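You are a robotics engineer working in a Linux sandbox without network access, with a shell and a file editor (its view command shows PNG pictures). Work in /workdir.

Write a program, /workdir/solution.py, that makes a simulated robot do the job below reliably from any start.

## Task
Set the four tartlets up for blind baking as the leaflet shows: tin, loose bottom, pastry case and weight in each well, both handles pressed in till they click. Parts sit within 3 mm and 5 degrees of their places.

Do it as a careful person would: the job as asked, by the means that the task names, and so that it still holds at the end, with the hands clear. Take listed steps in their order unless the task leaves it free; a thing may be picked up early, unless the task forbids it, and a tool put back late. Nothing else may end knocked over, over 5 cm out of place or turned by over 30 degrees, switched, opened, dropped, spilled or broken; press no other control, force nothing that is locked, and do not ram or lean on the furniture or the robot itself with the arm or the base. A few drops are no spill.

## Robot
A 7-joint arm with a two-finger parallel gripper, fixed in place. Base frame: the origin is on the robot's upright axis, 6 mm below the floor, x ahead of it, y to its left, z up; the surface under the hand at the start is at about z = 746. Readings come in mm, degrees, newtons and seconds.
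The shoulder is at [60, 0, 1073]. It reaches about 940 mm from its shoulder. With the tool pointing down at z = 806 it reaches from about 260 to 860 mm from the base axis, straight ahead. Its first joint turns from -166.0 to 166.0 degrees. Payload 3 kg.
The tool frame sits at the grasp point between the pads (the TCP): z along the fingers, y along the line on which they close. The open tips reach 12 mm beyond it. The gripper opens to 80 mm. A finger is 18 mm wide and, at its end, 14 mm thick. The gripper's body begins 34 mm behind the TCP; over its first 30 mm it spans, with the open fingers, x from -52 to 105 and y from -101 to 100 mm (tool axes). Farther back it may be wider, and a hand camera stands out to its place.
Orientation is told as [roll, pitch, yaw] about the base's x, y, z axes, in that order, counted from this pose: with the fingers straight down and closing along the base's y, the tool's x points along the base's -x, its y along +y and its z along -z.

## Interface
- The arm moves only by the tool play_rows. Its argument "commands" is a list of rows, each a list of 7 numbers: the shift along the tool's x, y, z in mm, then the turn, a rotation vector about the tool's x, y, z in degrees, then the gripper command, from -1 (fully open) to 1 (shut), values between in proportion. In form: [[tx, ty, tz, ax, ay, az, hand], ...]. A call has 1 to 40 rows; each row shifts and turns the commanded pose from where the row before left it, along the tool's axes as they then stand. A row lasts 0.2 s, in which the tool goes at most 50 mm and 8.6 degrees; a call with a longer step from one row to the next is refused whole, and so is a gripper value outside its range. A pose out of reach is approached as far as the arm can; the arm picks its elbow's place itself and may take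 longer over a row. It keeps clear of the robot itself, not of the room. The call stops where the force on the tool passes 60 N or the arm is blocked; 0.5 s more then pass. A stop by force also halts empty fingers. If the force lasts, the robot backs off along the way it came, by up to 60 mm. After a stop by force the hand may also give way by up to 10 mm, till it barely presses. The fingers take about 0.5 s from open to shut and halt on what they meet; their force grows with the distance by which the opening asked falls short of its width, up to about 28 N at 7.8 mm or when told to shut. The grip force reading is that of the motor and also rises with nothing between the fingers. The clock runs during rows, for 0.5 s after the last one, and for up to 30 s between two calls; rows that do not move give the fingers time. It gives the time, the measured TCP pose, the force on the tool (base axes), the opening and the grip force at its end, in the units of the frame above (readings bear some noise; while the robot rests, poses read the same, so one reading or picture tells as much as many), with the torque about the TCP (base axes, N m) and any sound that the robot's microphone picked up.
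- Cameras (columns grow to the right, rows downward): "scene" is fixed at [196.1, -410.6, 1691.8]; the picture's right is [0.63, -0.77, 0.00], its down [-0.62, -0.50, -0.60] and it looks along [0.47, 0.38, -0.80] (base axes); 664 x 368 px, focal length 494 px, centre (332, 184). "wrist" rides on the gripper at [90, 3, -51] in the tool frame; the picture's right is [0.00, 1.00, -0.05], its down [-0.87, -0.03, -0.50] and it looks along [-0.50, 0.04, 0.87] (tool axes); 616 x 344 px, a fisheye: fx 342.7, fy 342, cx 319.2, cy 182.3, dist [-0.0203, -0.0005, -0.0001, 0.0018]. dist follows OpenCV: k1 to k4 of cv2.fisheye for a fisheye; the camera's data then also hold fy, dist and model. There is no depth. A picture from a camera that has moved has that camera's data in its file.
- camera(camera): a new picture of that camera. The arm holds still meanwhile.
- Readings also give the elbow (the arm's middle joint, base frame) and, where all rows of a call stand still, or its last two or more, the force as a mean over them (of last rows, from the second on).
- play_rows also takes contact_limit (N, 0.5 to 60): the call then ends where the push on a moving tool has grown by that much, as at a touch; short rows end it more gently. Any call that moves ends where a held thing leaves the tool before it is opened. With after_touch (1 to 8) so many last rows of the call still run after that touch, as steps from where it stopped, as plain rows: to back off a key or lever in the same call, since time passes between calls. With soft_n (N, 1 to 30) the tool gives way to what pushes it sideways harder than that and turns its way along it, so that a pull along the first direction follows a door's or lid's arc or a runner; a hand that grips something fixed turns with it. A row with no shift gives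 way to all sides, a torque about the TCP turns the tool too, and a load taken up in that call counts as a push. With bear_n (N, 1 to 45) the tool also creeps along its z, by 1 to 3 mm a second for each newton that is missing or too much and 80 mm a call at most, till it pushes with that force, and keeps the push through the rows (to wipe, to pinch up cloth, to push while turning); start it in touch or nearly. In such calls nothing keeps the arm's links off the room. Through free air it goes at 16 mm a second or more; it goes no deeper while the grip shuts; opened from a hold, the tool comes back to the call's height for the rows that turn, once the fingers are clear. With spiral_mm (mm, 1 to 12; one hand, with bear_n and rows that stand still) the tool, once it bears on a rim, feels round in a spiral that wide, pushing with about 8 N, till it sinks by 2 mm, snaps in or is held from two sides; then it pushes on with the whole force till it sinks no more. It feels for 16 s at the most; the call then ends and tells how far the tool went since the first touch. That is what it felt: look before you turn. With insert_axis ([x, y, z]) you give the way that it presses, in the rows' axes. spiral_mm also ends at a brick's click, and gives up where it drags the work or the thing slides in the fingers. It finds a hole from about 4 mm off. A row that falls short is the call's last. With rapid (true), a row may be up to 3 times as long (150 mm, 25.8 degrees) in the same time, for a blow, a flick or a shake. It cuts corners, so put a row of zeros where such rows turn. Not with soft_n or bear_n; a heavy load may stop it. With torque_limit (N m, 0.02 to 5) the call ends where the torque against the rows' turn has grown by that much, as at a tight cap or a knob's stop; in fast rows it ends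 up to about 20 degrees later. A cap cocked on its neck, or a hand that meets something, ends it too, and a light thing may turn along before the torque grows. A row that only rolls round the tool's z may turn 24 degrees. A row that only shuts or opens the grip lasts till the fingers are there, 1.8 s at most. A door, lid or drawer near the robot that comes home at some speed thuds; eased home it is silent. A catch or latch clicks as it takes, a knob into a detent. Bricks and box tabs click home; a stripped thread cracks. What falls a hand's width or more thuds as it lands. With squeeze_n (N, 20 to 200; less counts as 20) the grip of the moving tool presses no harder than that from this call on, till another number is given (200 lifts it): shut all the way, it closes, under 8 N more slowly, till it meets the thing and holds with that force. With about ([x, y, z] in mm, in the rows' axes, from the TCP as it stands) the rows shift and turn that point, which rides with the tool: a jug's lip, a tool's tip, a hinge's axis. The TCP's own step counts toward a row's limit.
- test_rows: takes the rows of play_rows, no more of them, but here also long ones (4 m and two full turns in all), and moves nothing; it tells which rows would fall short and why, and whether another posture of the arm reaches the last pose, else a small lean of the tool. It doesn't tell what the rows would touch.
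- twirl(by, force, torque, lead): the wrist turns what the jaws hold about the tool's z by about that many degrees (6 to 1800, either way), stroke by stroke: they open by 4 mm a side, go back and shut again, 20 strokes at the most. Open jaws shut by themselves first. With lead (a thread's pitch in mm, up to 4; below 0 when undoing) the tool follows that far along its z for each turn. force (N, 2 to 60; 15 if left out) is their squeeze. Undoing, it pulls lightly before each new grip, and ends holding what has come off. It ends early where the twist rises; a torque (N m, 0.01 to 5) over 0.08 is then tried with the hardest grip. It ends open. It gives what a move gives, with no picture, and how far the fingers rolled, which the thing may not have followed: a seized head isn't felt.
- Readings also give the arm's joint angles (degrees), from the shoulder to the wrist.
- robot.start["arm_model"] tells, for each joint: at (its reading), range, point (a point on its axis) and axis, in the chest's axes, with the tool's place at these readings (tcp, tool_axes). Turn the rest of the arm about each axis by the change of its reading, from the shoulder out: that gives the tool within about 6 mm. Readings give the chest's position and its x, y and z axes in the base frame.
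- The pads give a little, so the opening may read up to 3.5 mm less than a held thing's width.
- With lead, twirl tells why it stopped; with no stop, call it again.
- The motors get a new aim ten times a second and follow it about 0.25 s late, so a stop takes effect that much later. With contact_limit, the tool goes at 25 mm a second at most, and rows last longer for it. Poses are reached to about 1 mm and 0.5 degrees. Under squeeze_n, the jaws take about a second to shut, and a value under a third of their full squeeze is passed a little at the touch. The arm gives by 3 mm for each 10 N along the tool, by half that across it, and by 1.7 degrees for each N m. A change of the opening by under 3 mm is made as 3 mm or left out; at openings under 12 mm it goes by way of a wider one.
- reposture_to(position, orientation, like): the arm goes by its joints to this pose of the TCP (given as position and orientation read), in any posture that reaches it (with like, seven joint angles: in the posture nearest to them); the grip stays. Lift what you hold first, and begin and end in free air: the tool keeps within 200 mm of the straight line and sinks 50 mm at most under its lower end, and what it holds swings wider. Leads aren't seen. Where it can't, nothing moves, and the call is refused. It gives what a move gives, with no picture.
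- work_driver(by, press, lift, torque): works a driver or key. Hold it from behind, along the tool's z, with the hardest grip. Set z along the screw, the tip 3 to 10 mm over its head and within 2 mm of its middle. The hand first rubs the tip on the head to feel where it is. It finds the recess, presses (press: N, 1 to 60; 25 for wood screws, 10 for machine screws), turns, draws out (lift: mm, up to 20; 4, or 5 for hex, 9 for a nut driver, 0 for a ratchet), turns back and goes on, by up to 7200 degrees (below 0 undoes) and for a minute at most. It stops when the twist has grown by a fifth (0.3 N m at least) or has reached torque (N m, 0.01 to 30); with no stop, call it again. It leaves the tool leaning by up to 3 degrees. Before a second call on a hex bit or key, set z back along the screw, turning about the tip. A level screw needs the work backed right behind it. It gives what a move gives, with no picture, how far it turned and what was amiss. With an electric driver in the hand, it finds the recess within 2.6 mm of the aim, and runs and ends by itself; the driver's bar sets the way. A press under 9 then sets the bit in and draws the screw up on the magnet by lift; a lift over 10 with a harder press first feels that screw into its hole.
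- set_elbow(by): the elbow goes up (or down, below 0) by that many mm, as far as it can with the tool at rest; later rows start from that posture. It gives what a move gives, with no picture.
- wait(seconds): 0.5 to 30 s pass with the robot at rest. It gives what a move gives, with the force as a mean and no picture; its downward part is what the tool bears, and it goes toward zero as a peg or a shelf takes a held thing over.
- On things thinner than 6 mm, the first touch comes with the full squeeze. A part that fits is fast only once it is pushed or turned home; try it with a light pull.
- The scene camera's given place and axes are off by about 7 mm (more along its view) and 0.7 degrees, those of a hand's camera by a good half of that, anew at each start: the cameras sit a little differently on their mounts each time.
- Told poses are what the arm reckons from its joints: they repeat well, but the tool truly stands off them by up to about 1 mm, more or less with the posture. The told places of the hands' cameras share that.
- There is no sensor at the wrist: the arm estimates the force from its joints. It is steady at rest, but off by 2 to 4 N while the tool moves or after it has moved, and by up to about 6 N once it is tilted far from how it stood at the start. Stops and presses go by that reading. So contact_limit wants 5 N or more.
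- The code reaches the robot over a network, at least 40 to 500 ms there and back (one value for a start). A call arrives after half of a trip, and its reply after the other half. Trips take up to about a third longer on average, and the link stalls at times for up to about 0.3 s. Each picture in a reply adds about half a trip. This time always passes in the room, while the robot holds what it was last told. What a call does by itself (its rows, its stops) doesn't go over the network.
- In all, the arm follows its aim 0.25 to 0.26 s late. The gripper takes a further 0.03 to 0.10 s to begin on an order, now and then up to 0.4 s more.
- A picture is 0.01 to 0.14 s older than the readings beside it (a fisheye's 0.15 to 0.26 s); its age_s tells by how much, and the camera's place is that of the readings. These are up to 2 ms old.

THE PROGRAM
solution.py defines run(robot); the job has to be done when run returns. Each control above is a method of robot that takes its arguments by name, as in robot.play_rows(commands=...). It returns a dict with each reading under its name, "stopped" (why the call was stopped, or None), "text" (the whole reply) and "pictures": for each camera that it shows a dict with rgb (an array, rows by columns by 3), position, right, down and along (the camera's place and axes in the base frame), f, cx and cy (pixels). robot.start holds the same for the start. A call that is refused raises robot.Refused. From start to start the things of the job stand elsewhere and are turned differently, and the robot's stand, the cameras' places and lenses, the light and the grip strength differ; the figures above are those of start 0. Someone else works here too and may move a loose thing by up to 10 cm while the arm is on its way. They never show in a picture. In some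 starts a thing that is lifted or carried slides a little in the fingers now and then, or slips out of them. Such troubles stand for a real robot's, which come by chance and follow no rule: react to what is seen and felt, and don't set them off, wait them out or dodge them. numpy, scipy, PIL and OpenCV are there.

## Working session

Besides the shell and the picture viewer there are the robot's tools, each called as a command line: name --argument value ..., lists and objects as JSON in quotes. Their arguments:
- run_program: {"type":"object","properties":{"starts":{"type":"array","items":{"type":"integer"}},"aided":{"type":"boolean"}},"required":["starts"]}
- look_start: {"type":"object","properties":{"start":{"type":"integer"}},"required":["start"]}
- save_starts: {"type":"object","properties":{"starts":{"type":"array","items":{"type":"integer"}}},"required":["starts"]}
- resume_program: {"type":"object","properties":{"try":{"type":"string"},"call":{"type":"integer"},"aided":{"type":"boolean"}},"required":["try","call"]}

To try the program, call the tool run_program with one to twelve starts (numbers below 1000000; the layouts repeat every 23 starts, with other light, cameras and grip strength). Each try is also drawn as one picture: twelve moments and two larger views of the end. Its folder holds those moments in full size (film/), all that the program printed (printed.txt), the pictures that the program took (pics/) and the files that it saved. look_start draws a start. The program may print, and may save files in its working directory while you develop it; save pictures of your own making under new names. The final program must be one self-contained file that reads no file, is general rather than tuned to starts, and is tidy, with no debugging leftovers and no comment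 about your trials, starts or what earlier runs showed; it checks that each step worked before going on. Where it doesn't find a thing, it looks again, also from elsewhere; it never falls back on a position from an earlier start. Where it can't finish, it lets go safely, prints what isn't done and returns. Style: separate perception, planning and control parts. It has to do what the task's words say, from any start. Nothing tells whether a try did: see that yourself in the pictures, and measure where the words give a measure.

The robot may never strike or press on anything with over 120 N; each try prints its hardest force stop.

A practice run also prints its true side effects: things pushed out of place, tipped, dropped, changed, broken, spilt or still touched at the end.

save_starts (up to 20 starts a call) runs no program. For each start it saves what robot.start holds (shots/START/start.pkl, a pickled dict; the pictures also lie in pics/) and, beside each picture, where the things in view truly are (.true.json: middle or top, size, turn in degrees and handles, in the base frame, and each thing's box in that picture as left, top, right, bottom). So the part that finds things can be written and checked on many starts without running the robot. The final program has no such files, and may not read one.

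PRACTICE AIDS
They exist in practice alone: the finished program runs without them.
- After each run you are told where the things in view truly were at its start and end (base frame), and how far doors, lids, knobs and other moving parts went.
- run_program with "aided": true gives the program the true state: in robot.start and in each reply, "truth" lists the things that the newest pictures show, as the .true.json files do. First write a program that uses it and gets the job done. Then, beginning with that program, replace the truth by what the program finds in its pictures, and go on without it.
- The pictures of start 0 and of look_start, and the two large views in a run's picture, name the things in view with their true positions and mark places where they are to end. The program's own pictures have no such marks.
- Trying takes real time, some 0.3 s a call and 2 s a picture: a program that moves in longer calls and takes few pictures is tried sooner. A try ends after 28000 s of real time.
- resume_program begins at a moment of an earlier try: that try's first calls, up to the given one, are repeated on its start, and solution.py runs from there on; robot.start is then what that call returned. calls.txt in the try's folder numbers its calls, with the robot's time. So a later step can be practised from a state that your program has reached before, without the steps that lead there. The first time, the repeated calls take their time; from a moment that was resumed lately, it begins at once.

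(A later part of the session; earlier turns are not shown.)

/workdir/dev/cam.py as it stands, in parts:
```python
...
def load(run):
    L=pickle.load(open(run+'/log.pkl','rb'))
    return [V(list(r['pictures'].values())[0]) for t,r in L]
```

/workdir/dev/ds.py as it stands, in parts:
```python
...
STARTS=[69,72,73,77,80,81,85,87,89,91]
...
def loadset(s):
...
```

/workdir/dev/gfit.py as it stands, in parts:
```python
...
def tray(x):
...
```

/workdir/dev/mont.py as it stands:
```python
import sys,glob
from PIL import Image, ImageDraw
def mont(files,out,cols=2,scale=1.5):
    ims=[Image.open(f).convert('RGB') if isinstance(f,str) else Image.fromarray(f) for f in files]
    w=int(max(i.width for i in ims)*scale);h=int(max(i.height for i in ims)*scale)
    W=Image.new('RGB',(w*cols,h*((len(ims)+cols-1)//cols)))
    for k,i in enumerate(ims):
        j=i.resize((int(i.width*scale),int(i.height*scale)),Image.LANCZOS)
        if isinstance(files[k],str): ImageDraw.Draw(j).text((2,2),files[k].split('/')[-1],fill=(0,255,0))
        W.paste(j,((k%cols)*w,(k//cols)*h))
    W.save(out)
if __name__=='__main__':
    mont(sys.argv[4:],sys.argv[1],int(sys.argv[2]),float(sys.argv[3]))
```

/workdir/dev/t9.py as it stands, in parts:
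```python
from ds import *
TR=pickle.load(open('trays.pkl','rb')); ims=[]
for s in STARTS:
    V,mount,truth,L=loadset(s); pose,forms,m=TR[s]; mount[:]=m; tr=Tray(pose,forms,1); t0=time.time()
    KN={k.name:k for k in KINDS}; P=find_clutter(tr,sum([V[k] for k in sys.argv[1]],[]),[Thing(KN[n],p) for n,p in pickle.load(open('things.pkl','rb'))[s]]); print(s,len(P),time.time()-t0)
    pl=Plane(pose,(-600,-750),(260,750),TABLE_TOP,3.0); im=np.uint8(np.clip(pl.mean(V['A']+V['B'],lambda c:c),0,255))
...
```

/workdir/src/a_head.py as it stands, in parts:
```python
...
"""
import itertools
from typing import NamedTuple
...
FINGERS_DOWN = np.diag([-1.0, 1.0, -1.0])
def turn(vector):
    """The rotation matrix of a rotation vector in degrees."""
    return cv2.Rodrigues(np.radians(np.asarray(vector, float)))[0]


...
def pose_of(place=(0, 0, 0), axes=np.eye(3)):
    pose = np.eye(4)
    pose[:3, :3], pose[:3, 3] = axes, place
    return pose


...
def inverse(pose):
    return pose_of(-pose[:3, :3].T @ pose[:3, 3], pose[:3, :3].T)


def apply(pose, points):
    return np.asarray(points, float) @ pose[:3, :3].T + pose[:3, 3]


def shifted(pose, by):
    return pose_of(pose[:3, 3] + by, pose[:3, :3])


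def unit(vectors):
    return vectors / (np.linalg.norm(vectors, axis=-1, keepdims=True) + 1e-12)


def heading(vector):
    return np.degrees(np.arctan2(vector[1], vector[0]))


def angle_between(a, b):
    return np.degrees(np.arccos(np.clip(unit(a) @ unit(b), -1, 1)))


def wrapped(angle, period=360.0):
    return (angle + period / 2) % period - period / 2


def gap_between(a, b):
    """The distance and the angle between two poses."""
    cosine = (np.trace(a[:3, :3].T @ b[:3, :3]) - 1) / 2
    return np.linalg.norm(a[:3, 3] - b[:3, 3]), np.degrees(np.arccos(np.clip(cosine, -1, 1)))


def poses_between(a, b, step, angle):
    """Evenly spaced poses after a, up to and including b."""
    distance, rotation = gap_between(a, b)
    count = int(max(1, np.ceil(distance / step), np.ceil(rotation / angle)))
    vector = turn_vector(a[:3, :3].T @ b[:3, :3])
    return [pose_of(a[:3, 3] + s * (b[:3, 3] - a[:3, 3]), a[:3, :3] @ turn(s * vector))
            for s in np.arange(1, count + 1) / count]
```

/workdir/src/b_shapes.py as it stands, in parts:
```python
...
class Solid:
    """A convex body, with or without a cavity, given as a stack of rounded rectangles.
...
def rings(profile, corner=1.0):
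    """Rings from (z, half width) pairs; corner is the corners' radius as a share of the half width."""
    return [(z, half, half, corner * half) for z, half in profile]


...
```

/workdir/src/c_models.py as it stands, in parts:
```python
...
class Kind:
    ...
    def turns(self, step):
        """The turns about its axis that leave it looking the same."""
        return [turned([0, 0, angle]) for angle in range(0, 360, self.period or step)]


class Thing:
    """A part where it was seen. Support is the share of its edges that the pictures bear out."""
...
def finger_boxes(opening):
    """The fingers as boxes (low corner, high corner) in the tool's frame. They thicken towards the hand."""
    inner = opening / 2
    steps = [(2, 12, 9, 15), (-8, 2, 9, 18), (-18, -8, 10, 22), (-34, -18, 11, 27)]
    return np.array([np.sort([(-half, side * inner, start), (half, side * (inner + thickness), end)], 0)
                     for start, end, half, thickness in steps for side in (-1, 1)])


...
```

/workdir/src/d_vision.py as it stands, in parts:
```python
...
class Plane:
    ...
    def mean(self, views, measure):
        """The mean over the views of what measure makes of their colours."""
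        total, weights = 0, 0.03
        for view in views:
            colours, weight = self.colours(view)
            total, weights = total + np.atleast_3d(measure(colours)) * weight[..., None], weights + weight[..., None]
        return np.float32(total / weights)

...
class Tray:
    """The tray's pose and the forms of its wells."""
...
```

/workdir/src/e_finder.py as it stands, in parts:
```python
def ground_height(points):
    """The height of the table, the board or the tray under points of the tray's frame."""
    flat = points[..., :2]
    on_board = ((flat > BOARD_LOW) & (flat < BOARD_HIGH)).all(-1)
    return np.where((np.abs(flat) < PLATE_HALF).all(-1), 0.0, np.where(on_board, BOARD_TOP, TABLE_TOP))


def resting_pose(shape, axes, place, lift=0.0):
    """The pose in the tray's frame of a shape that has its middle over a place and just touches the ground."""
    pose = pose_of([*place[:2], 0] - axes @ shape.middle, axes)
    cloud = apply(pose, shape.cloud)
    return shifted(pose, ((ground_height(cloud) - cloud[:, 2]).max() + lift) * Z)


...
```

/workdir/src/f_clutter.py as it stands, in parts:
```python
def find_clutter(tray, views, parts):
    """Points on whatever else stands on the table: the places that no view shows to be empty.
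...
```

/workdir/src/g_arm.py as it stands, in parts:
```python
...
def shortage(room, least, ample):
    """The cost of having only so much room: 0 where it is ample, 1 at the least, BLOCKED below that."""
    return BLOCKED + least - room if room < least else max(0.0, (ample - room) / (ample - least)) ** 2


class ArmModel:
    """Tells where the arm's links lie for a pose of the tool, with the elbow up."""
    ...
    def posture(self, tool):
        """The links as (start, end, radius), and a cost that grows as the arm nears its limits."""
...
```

```bash
cd /workdir && cat > src/h_room.py <<'E'


def box_distance(points, boxes):
    """The least distance between points and boxes; it is below 0 where a point is inside one."""
    beyond = np.abs(points[:, None] - boxes.mean(1)) - np.ptp(boxes, axis=1) / 2
    deepest = beyond.max(-1).min(initial=999)
    return deepest if deepest < 0 else np.sqrt(np.square(np.maximum(beyond, 0)).sum(-1).min(initial=1e6))


def link_distance(points, links):
    least = 999
    for start, end, radius in links:
        share = np.clip((points - start) @ (end - start) / np.square(end - start).sum(), 0, 1)
        squares = np.square(points - start - np.outer(share, end - start)).sum(1)
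        least = min(least, np.sqrt(squares.min(initial=1e6)) - radius)
    return least


def box_points(boxes, count):
    """Points along those edges of boxes that run in y."""
    return np.array([point for low, high in boxes for point in itertools.product(
        (low[0], high[0]), np.linspace(low[1], high[1], count), (low[2], high[2]))])


class Room:
    """All that the robot has to keep clear of. It rates poses and paths by the room that they leave."""

    HAND_POINTS = box_points(HAND_BOXES, 15)
    PEG = Solid(rings([(BOARD_TOP, 10), (BOARD_TOP + PEDESTAL_HEIGHT, 10)])).cloud

    def __init__(self, arm_model, tray, clutter, pedestals, parts):
        self.arm_model, self.frame, self.clutter = arm_model, tray.pose, clutter
        fixed = [solid.cloud for solid in tray.shape.solids[1:]] + [self.PEG + [x, y, 0] for x, y in STANDS + pedestals]
        self.low = np.vstack([apply(tray.pose, np.vstack(fixed))] + [part.cloud for part in parts])
        leaflet = [(LEAFLET_FOOT + LEAFLET_LEAN * z, y, z) for z in np.linspace(TABLE_TOP, LEAFLET_TOP, 28)
                   for y in np.linspace(-LEAFLET_HALF, LEAFLET_HALF, 30)]
        sill = [(TABLE_HIGH[0], y, z) for y in range(-600, 601, 20) for z in (70, 100, 130)]
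        self.high = apply(tray.pose, leaflet + sill)

    def height_over_ground(self, points):
        local = apply(inverse(self.frame), points)
        return (local[:, 2] - ground_height(local)).min()

    def tip_room(self, tool, boxes):
        """How far boxes in the tool's frame are from the nearest thing, and from the ground."""
        near = apply(inverse(tool), self.low[np.square(self.low - tool[:3, 3]).sum(1) < 120 ** 2])
        near = near[((near > boxes.min((0, 1)) - 20) & (near < boxes.max((0, 1)) + 20)).all(1)]
        return box_distance(near, boxes), self.height_over_ground(apply(tool, box_points(boxes, 2)))

    def cost(self, tool, opening, load=(), ample=5):
        """How tight a pose is. Load holds boxes round what is carried; ample is the room wanted for the fingers."""
        links, cost = self.arm_model.posture(tool)
        if cost >= BLOCKED:
            return cost
        tips, palm = np.array([*finger_boxes(opening), *load]), apply(tool, [0, 0, -50])
        low, high, clutter = (apply(inverse(tool), points[np.square(points - palm).sum(1) < reach ** 2])
                              for points, reach in ((self.low[::3], 145), (self.high, 165), (self.clutter, 200)))
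        beside, under = self.tip_room(tool, tips)
        hand_room = min(box_distance(low[low[:, 2] < -18], HAND_BOXES), link_distance(self.low[::20], links[2:]),
                        self.height_over_ground(apply(tool, self.HAND_POINTS)))
        leaflet_room, clutter_room = (min(box_distance(near, np.vstack([tips, HAND_BOXES])), link_distance(points, links))
                                      for near, points in ((high, self.high), (clutter, self.clutter)))
        return (cost + 4 * shortage(beside, 0, ample) + shortage(under, 0.5, ample / 2) + 3 * shortage(hand_room, 2, 15)
                + 4 * shortage(leaflet_room, 3, 30) + 40 * max(0.0, 1 - clutter_room / 60) ** 3)

    def path(self, start, end, opening, load=()):
        """The corners of the best way between two poses, and whether the hand turns the long way round; or None."""
        best, best_cost = None, BLOCKED
        middle = apply(inverse(self.frame), (start[:3, 3] + end[:3, 3]) / 2)
        ways = itertools.product((0, 20, 45, 90, 160, 260, 360), (None, -70), (False, True))
        for cost, lift, lane, long_way in sorted(((lift / 25 + 2 * bool(lane) + 8 * long_way, lift, lane, long_way)
                                                  for lift, lane, long_way in ways), key=lambda way: way[0]):
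            height = min(start[2, 3], end[2, 3]) + lift
            top_start, top_end = (shifted(pose, max(0, height - pose[2, 3]) * Z) for pose in (start, end))
            across = sweep(top_start, top_end, long_way)
            if lane:
                bows = np.sin(np.linspace(0, np.pi, len(across) + 1)[1:]) * (lane - middle[0])
                across = [shifted(pose, bow * self.frame[:3, 0]) for pose, bow in zip(across, bows)]
            poses = [*poses_between(start, top_start, 25, 8), top_start, *across, top_end,
                     *poses_between(top_end, end, 25, 8)]
            for pose in poses[1:-1]:
                if cost >= best_cost:
                    break
                cost += self.cost(pose, opening, load, 20) if gap_between(start, pose) > (1, 1) else 0
            if cost < best_cost:
                best, best_cost = poses, cost
        return best


def lean_and_twist(pose):
    """A tool's axes as a lean from the vertical (a rotation vector) after a turn about the vertical."""
    lean = unit(np.cross(-Z, pose[:3, 2])) * angle_between(-Z, pose[:3, 2])
    return lean, heading(-(turn(-lean) @ pose[:3, 0]))


def sweep(start, end, long_way=False):
    """Poses after start up to end, between which the tool's lean and twist change evenly."""
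    (lean, twist), (end_lean, end_twist) = lean_and_twist(start), lean_and_twist(end)
    spin = wrapped(end_twist - twist)
    spin -= long_way * np.copysign(360, spin)
    count = int(max(gap_between(start, end)[0] / 30, np.linalg.norm([*(end_lean - lean), spin]) / 7.5)) + 1
    return [pose_of(start[:3, 3] + s * (end[:3, 3] - start[:3, 3]),
                    turn(lean + s * (end_lean - lean)) @ turn((twist + s * spin) * Z) @ FINGERS_DOWN)
            for s in np.arange(1, count + 1) / count]
E
cat > src/i_plan.py <<'E'


class Grip(NamedTuple):
    """A way to hold a part: the tool's pose in the part's frame, and the part's width there."""
    pose: np.ndarray
    width: float
    cost: float


class Plan(NamedTuple):
    """How to take a part (the tool's pose and opening) and where to put it."""
    cost: float
    width: float
    opening: float
    pick: np.ndarray
    goal: np.ndarray
    place: np.ndarray


def make_grip(point, axes, depth, width, cost):
    """A grip whose pads meet the part level with a point, so deep beyond the TCP."""
    return Grip(pose_of(point - depth * axes[:, 2], axes), width, cost)


def grips_for(kind, final):
    """The ways to hold a part. For the final move, a handle is held by a leg, so that it can be stood up."""
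    if kind.family != "handle":
        height, depth, width = {"tin": (18.2, 4, 58), "bottom": (0.75, 8, 41), "case": (19.7, 6.5, 52.5),
                                "weight": (30, 2, 16.8)}[kind.family]
        return [make_grip(height * Z, turn(pitch * Y) @ FINGERS_DOWN, depth, width, (pitch / 15) ** 2 + abs(pitch) / 20)
                for pitch in (*range(-50, 51, 10), *(() if final else (-155, -90, -70, 70, 90, 155)))]
    flat = np.array([Z, -X, -Y]).T
    grips = [make_grip([leg, 0, 27], turn(tilt * X) @ flat, 7.5, 7, abs(tilt - 25) / 5)
             for leg in LEG_SPACING for tilt in (20, 25)]
    if not final:
        grips = [grip._replace(cost=grip.cost + 3) for grip in grips]
        grips += [make_grip([leg, 0, 14], turn(tilt * X) @ flat @ turn(spin * Z), 7.5, 7, 4)
                  for leg in LEG_SPACING for tilt in (-22, -35, -50) for spin in (0, 180)]
        grips += [make_grip([slide, 0, 49], turn(pitch * Z) @ flat @ turn(spin * Z), 6.5 + abs(pitch) / 8, 15.5,
                            abs(slide) / 12 + abs(pitch) / 10)
                  for slide in (0, -15, 15) for pitch in (0, -20, 20) for spin in (-90, 90)]
    return grips


def release_opening(width):
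    return width + (5 if width > 30 else 9)


class Planner:
    """Chooses grips, places to put things down and places to look from."""

    HOVER = 45.0

    def __init__(self, room):
        self.room = room

    @staticmethod
    def above(tool, height):
        """The tool drawn back upwards, square to the line on which the fingers close."""
        return shifted(tool, height * unit(Z - tool[2, 1] * tool[:3, 1]))

    def stance_cost(self, tool, opening, limit=BLOCKED):
        """The cost of coming down to a pose."""
        cost = (angle_between(tool[:3, 2], -Z) / 50) ** 2 + 4 * tool[2, 1] ** 2
        for height, share in ((0, 1), (12, 0.3), (self.HOVER, 0.3)):
            if cost < limit:
                step = self.room.cost(self.above(tool, height), opening)
                cost += step if step >= BLOCKED else share * step
        return cost

    def release_pose(self, kind, goal, held, width):
        """The tool's pose for letting go: the part is over its goal, as low as the fingers have room."""
        boxes = finger_boxes(release_opening(width))
        for drop in np.arange(1.0, 30 if kind.family == "bottom" else 9, 1.5):
            tool = shifted(goal, drop * Z) @ held
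            if min(*self.room.tip_room(tool, boxes), *self.room.tip_room(tool, finger_boxes(width - 3))) > 1.2:
                break
        return tool

    def plan(self, part, goals, final, start=None):
        """The cheapest way to bring a part to one of the goals, given as (pose, cost); or None."""
        best, limit = None, BLOCKED
        for grip in sorted(grips_for(part.kind, final), key=lambda grip: grip.cost):
            picks = []
            for symmetry, (spare, cost) in itertools.product(part.kind.turns(15), ((15, 0), (8, 1.5))):
                pick, opening = part.pose @ symmetry @ grip.pose, grip.width + spare
                cost += grip.cost + (gap_between(start, pick)[1] / 400 if start is not None else 0)
                if cost < limit:
                    picks.append((cost + self.stance_cost(pick, opening, limit - cost), opening, pick))
            least = min((pick[0] for pick in picks), default=BLOCKED)
            for goal, cost in sorted(goals, key=lambda goal: goal[1]):
                if least + cost >= limit or (goal @ grip.pose)[2, 2] > -0.25:
                    continue
                place = self.release_pose(part.kind, goal, grip.pose, grip.width)
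                cost += self.stance_cost(place, release_opening(grip.width), limit - least - cost)
                for pick_cost, opening, pick in picks:
                    total = pick_cost + cost + gap_between(pick, place)[1] / 200
                    if total < limit:
                        best, limit = Plan(total, grip.width, opening, pick, goal, place), total
        return best

    def parking_goals(self, kind):
        """Poses on a free patch of the board in front of the tray, from which a part is easily taken again."""
        def crowding(place):
            distances = np.linalg.norm((self.room.low - apply(self.room.frame, [*place, 0]))[:, :2], axis=1)
            return -min(distances.min(), 70) + abs(place[1]) / 20

        place = min(((-137, y) for y in range(-280, 281, 20)), key=crowding)
        if kind.family == "handle":
            ways = [(turn(spin * Z) @ turn((90 + tilt) * X), abs(tilt) / 4) for spin in range(0, 360, 30) for tilt in (0, 25)]
        else:
            ways = [(turn(spin * Z) @ turn(tilt * Y), abs(tilt) / 4)
                    for spin in range(0, 360, 45) for tilt in (0, -15, 15, -30, 30, -90, 90)]
        return [(self.room.frame @ resting_pose(kind.shape, axes, place), cost) for axes, cost in ways]

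    def viewpoint(self, camera, target, offset, start, opening, twists=(0, -45, 45, -90, 90)):
        """A pose at which the camera (its pose in the tool's frame) sees a target from about an offset; or None."""
        sight, options = unit(camera[:3, :3] @ [0, -0.12, 1]), []
        inward = unit((self.room.arm_model.shoulder - target) * [1, 1, 0])
        for twist, back, up in itertools.product(twists, (0, 50, 100, 180, 260), (0, 80, 200)):
            eye = target + self.room.frame[:3, :3] @ offset + back * inward + up * Z
            axes = self.room.frame[:3, :3] @ turn(twist * Z) @ FINGERS_DOWN
            axes = turn(unit(np.cross(axes @ sight, target - eye)) * angle_between(axes @ sight, target - eye)) @ axes
            tool = pose_of(eye - axes @ camera[:3, 3], axes)
            cost = (back + up) / 40 + gap_between(start, tool)[1] / 100 + (angle_between(axes[:, 2], -Z) / 50) ** 2
            options.append((cost + self.room.cost(tool, opening, ample=30), tool))
        cost, tool = min(options, key=lambda option: option[0])
        return tool if cost < BLOCKED else None
E
sed -i 's/^import itertools$/import itertools\nfrom typing import NamedTuple/' src/a_head.py
cd dev && cat > t11.py <<'E'
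from ds import *
TR=pickle.load(open('trays.pkl','rb')); TH=pickle.load(open('things.pkl','rb')); KN={k.name:k for k in KINDS}
def d(p): l,t=lean_and_twist(p); return '(lean %.0f tw %.0f)'%(np.linalg.norm(l),t)
for s in (list(map(int,sys.argv[1:])) or STARTS):
    V,mount,truth,L=loadset(s); pose,forms,m=TR[s]; mount[:]=m; tr=Tray(pose,forms,1); M=ArmModel(L[0][1])
    parts=[Thing(KN[n],p) for n,p in TH[s][:18]]; C=find_clutter(tr,V['A']+V['B']+V['C'],parts); T0=time.time()
    ped=[tuple(apply(inverse(pose),p.middle)[:2]) for p in parts if p.kind.family=='bottom']; cur=pose@pose_of([-50,0,150],FINGERS_DOWN); print('==',s)
    for fam in ('tin','bottom','case','weight','handle'):
        slots=[(f,pose@pose_of([*w,0])) for f,w in zip(forms,WELLS)] if fam!='handle' else [('',pose@pose_of([0,y,8])) for y in HANDLE_SIDES]
        for p in sorted([p for p in parts if p.kind.family==fam],key=lambda p:p.kind.form,reverse=True):
            t0=time.time(); P=Planner(Room(M,tr,C,ped,[q for q in parts if q is not p])); i=[f for f,g in slots].index(p.kind.form); g=shifted(slots.pop(i)[1],p.kind.seat*Z)
            goals=[(g@t,0) for t in p.kind.turns(15)]; pl=P.plan(p,goals,True,cur); tag=''
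            if pl is None or pl.cost>25:
                tag='PARK(%s)'%(pl and round(pl.cost)); pl=P.plan(p,P.parking_goals(p.kind),False,cur)
            if pl is None: print('  NONE',p.kind.name,apply(inverse(pose),p.middle)); p.pose=g; continue
            t1=time.time(); c=apply(inverse(pl.pick),p.cloud); path=P.room.path(P.above(pl.pick,45),P.above(pl.place,45),pl.width,[(c.min(0),c.max(0))])
            if tag or pl.cost>3 or path is None: print('  ',p.kind.name,tag,'cost %.1f'%pl.cost,pl.opening-pl.width,apply(inverse(pose),p.middle).round(),d(pl.pick),d(pl.place),'goal tilt %.0f'%angle_between(pl.goal[:3,2],Z),'z %.1f'%(pl.place[2,3]-pose[2,3]),'path',path and '%.0f'%(max(q[2,3] for q in path)-pose[2,3]),'%.1f %.1fs'%(t1-t0,time.time()-t1))
            p.pose=g; cur=pl.place
    print('  total %.0fs'%(time.time()-T0))
E
timeout 570 python3 t11.py 69 72 73 77
```

```text
== 69
   square bottom  cost 6.7 8 [-108.  176.    6.] (lean 0 tw 63) (lean 0 tw 81) goal tilt 0 z 33.0 path 78 0.4 0.0s
   round case  cost 7.1 15.0 [ 64. 355.   4.] (lean 20 tw 21) (lean 20 tw 66) goal tilt 0 z 35.1 path 84 1.1 0.1s
   handle PARK(None) cost 7.4 15 [-137. -141.    2.] (lean 19 tw -131) (lean 22 tw 111) goal tilt 90 z 9.4 path 214 0.4 0.5s
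   handle  cost 10.5 15 [-170.  163.    2.] (lean 20 tw -151) (lean 70 tw -99) goal tilt 0 z 39.1 path 144 0.0 0.3s
  total 15s
== 72
  NONE square tin [128.34 390.27  -1.2 ]
   square case  cost 21.7 15.0 [ 111. -391.    3.] (lean 42 tw -167) (lean 40 tw 102) goal tilt 0 z 35.5 path None 0.2 0.2s
   round case  cost 3.3 15.0 [  92. -171.    3.] (lean 0 tw 12) (lean 0 tw 12) goal tilt 0 z 32.5 path 77 0.9 0.0s
   square weight  cost 6.0 15.0 [-182. -243.   12.] (lean 20 tw 26) (lean 20 tw 12) goal tilt 0 z 40.9 path 86 0.2 0.0s
   square weight  cost 3.8 15.0 [ -42. -371.   12.] (lean 10 tw 80) (lean 10 tw 102) goal tilt 0 z 39.5 path 91 0.2 0.1s
   handle PARK(None) cost 3.0 15.0 [-213.  378.   -2.] (lean 10 tw -24) (lean 20 tw -18) goal tilt 90 z 10.9 path 72 0.3 0.1s
   handle  cost 9.0 15 [-178.  -71.    1.] (lean 20 tw 164) (lean 70 tw -78) goal tilt 0 z 39.1 path 84 0.1 0.2s
  total 14s
== 73
   square tin PARK(None) cost 11.9 15 [129. 408.  -3.] (lean 12 tw 53) (lean 15 tw 89) goal tilt 15 z 21.9 path 75 0.2 0.1s
   round tin  cost 3.1 15 [ -70. -376.    2.] (lean 10 tw 119) (lean 10 tw 134) goal tilt 0 z 23.5 path 80 0.7 0.1s
   round tin PARK(42) cost 42.1 15 [ 122. -314.    3.] (lean 30 tw 149) (lean 30 tw -136) goal tilt 0 z 16.1 path 220 0.6 0.5s
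   square weight  cost 3.1 15.0 [-173.   58.   11.] (lean 10 tw 163) (lean 10 tw 179) goal tilt 0 z 39.5 path 84 0.1 0.0s
   round weight  cost 11.2 15.0 [   3. -378.   11.] (lean 20 tw 119) (lean 20 tw 119) goal tilt 0 z 40.9 path 115 1.1 0.1s
   round weight PARK(41) cost 18.5 15.0 [-213. -171.    5.] (lean 22 tw 153) (lean 25 tw 89) goal tilt 15 z 29.7 path 106 3.5 0.1s
  NONE handle [-158.17 -299.58   -0.23]
   handle PARK(None) cost 19.6 15 [-232.  204.   -8.] (lean 33 tw 174) (lean 35 tw -91) goal tilt 90 z 10.1 path None 0.3 0.1s
  total 19s
== 77
   square case  cost 4.4 15.0 [ 68. 158.   3.] (lean 10 tw 36) (lean 10 tw 82) goal tilt 0 z 33.9 path 79 0.3 0.0s
   handle PARK(None) cost 3.0 15.0 [-139. -141.    1.] (lean 20 tw -83) (lean 20 tw -68) goal tilt 90 z 10.9 path 56 0.4 0.0s
   handle PARK(None) cost 11.8 15 [-212.  406.   10.] (lean 40 tw -8) (lean 25 tw 82) goal tilt 115 z 25.1 path 90 0.7 0.1s
  total 15s
```

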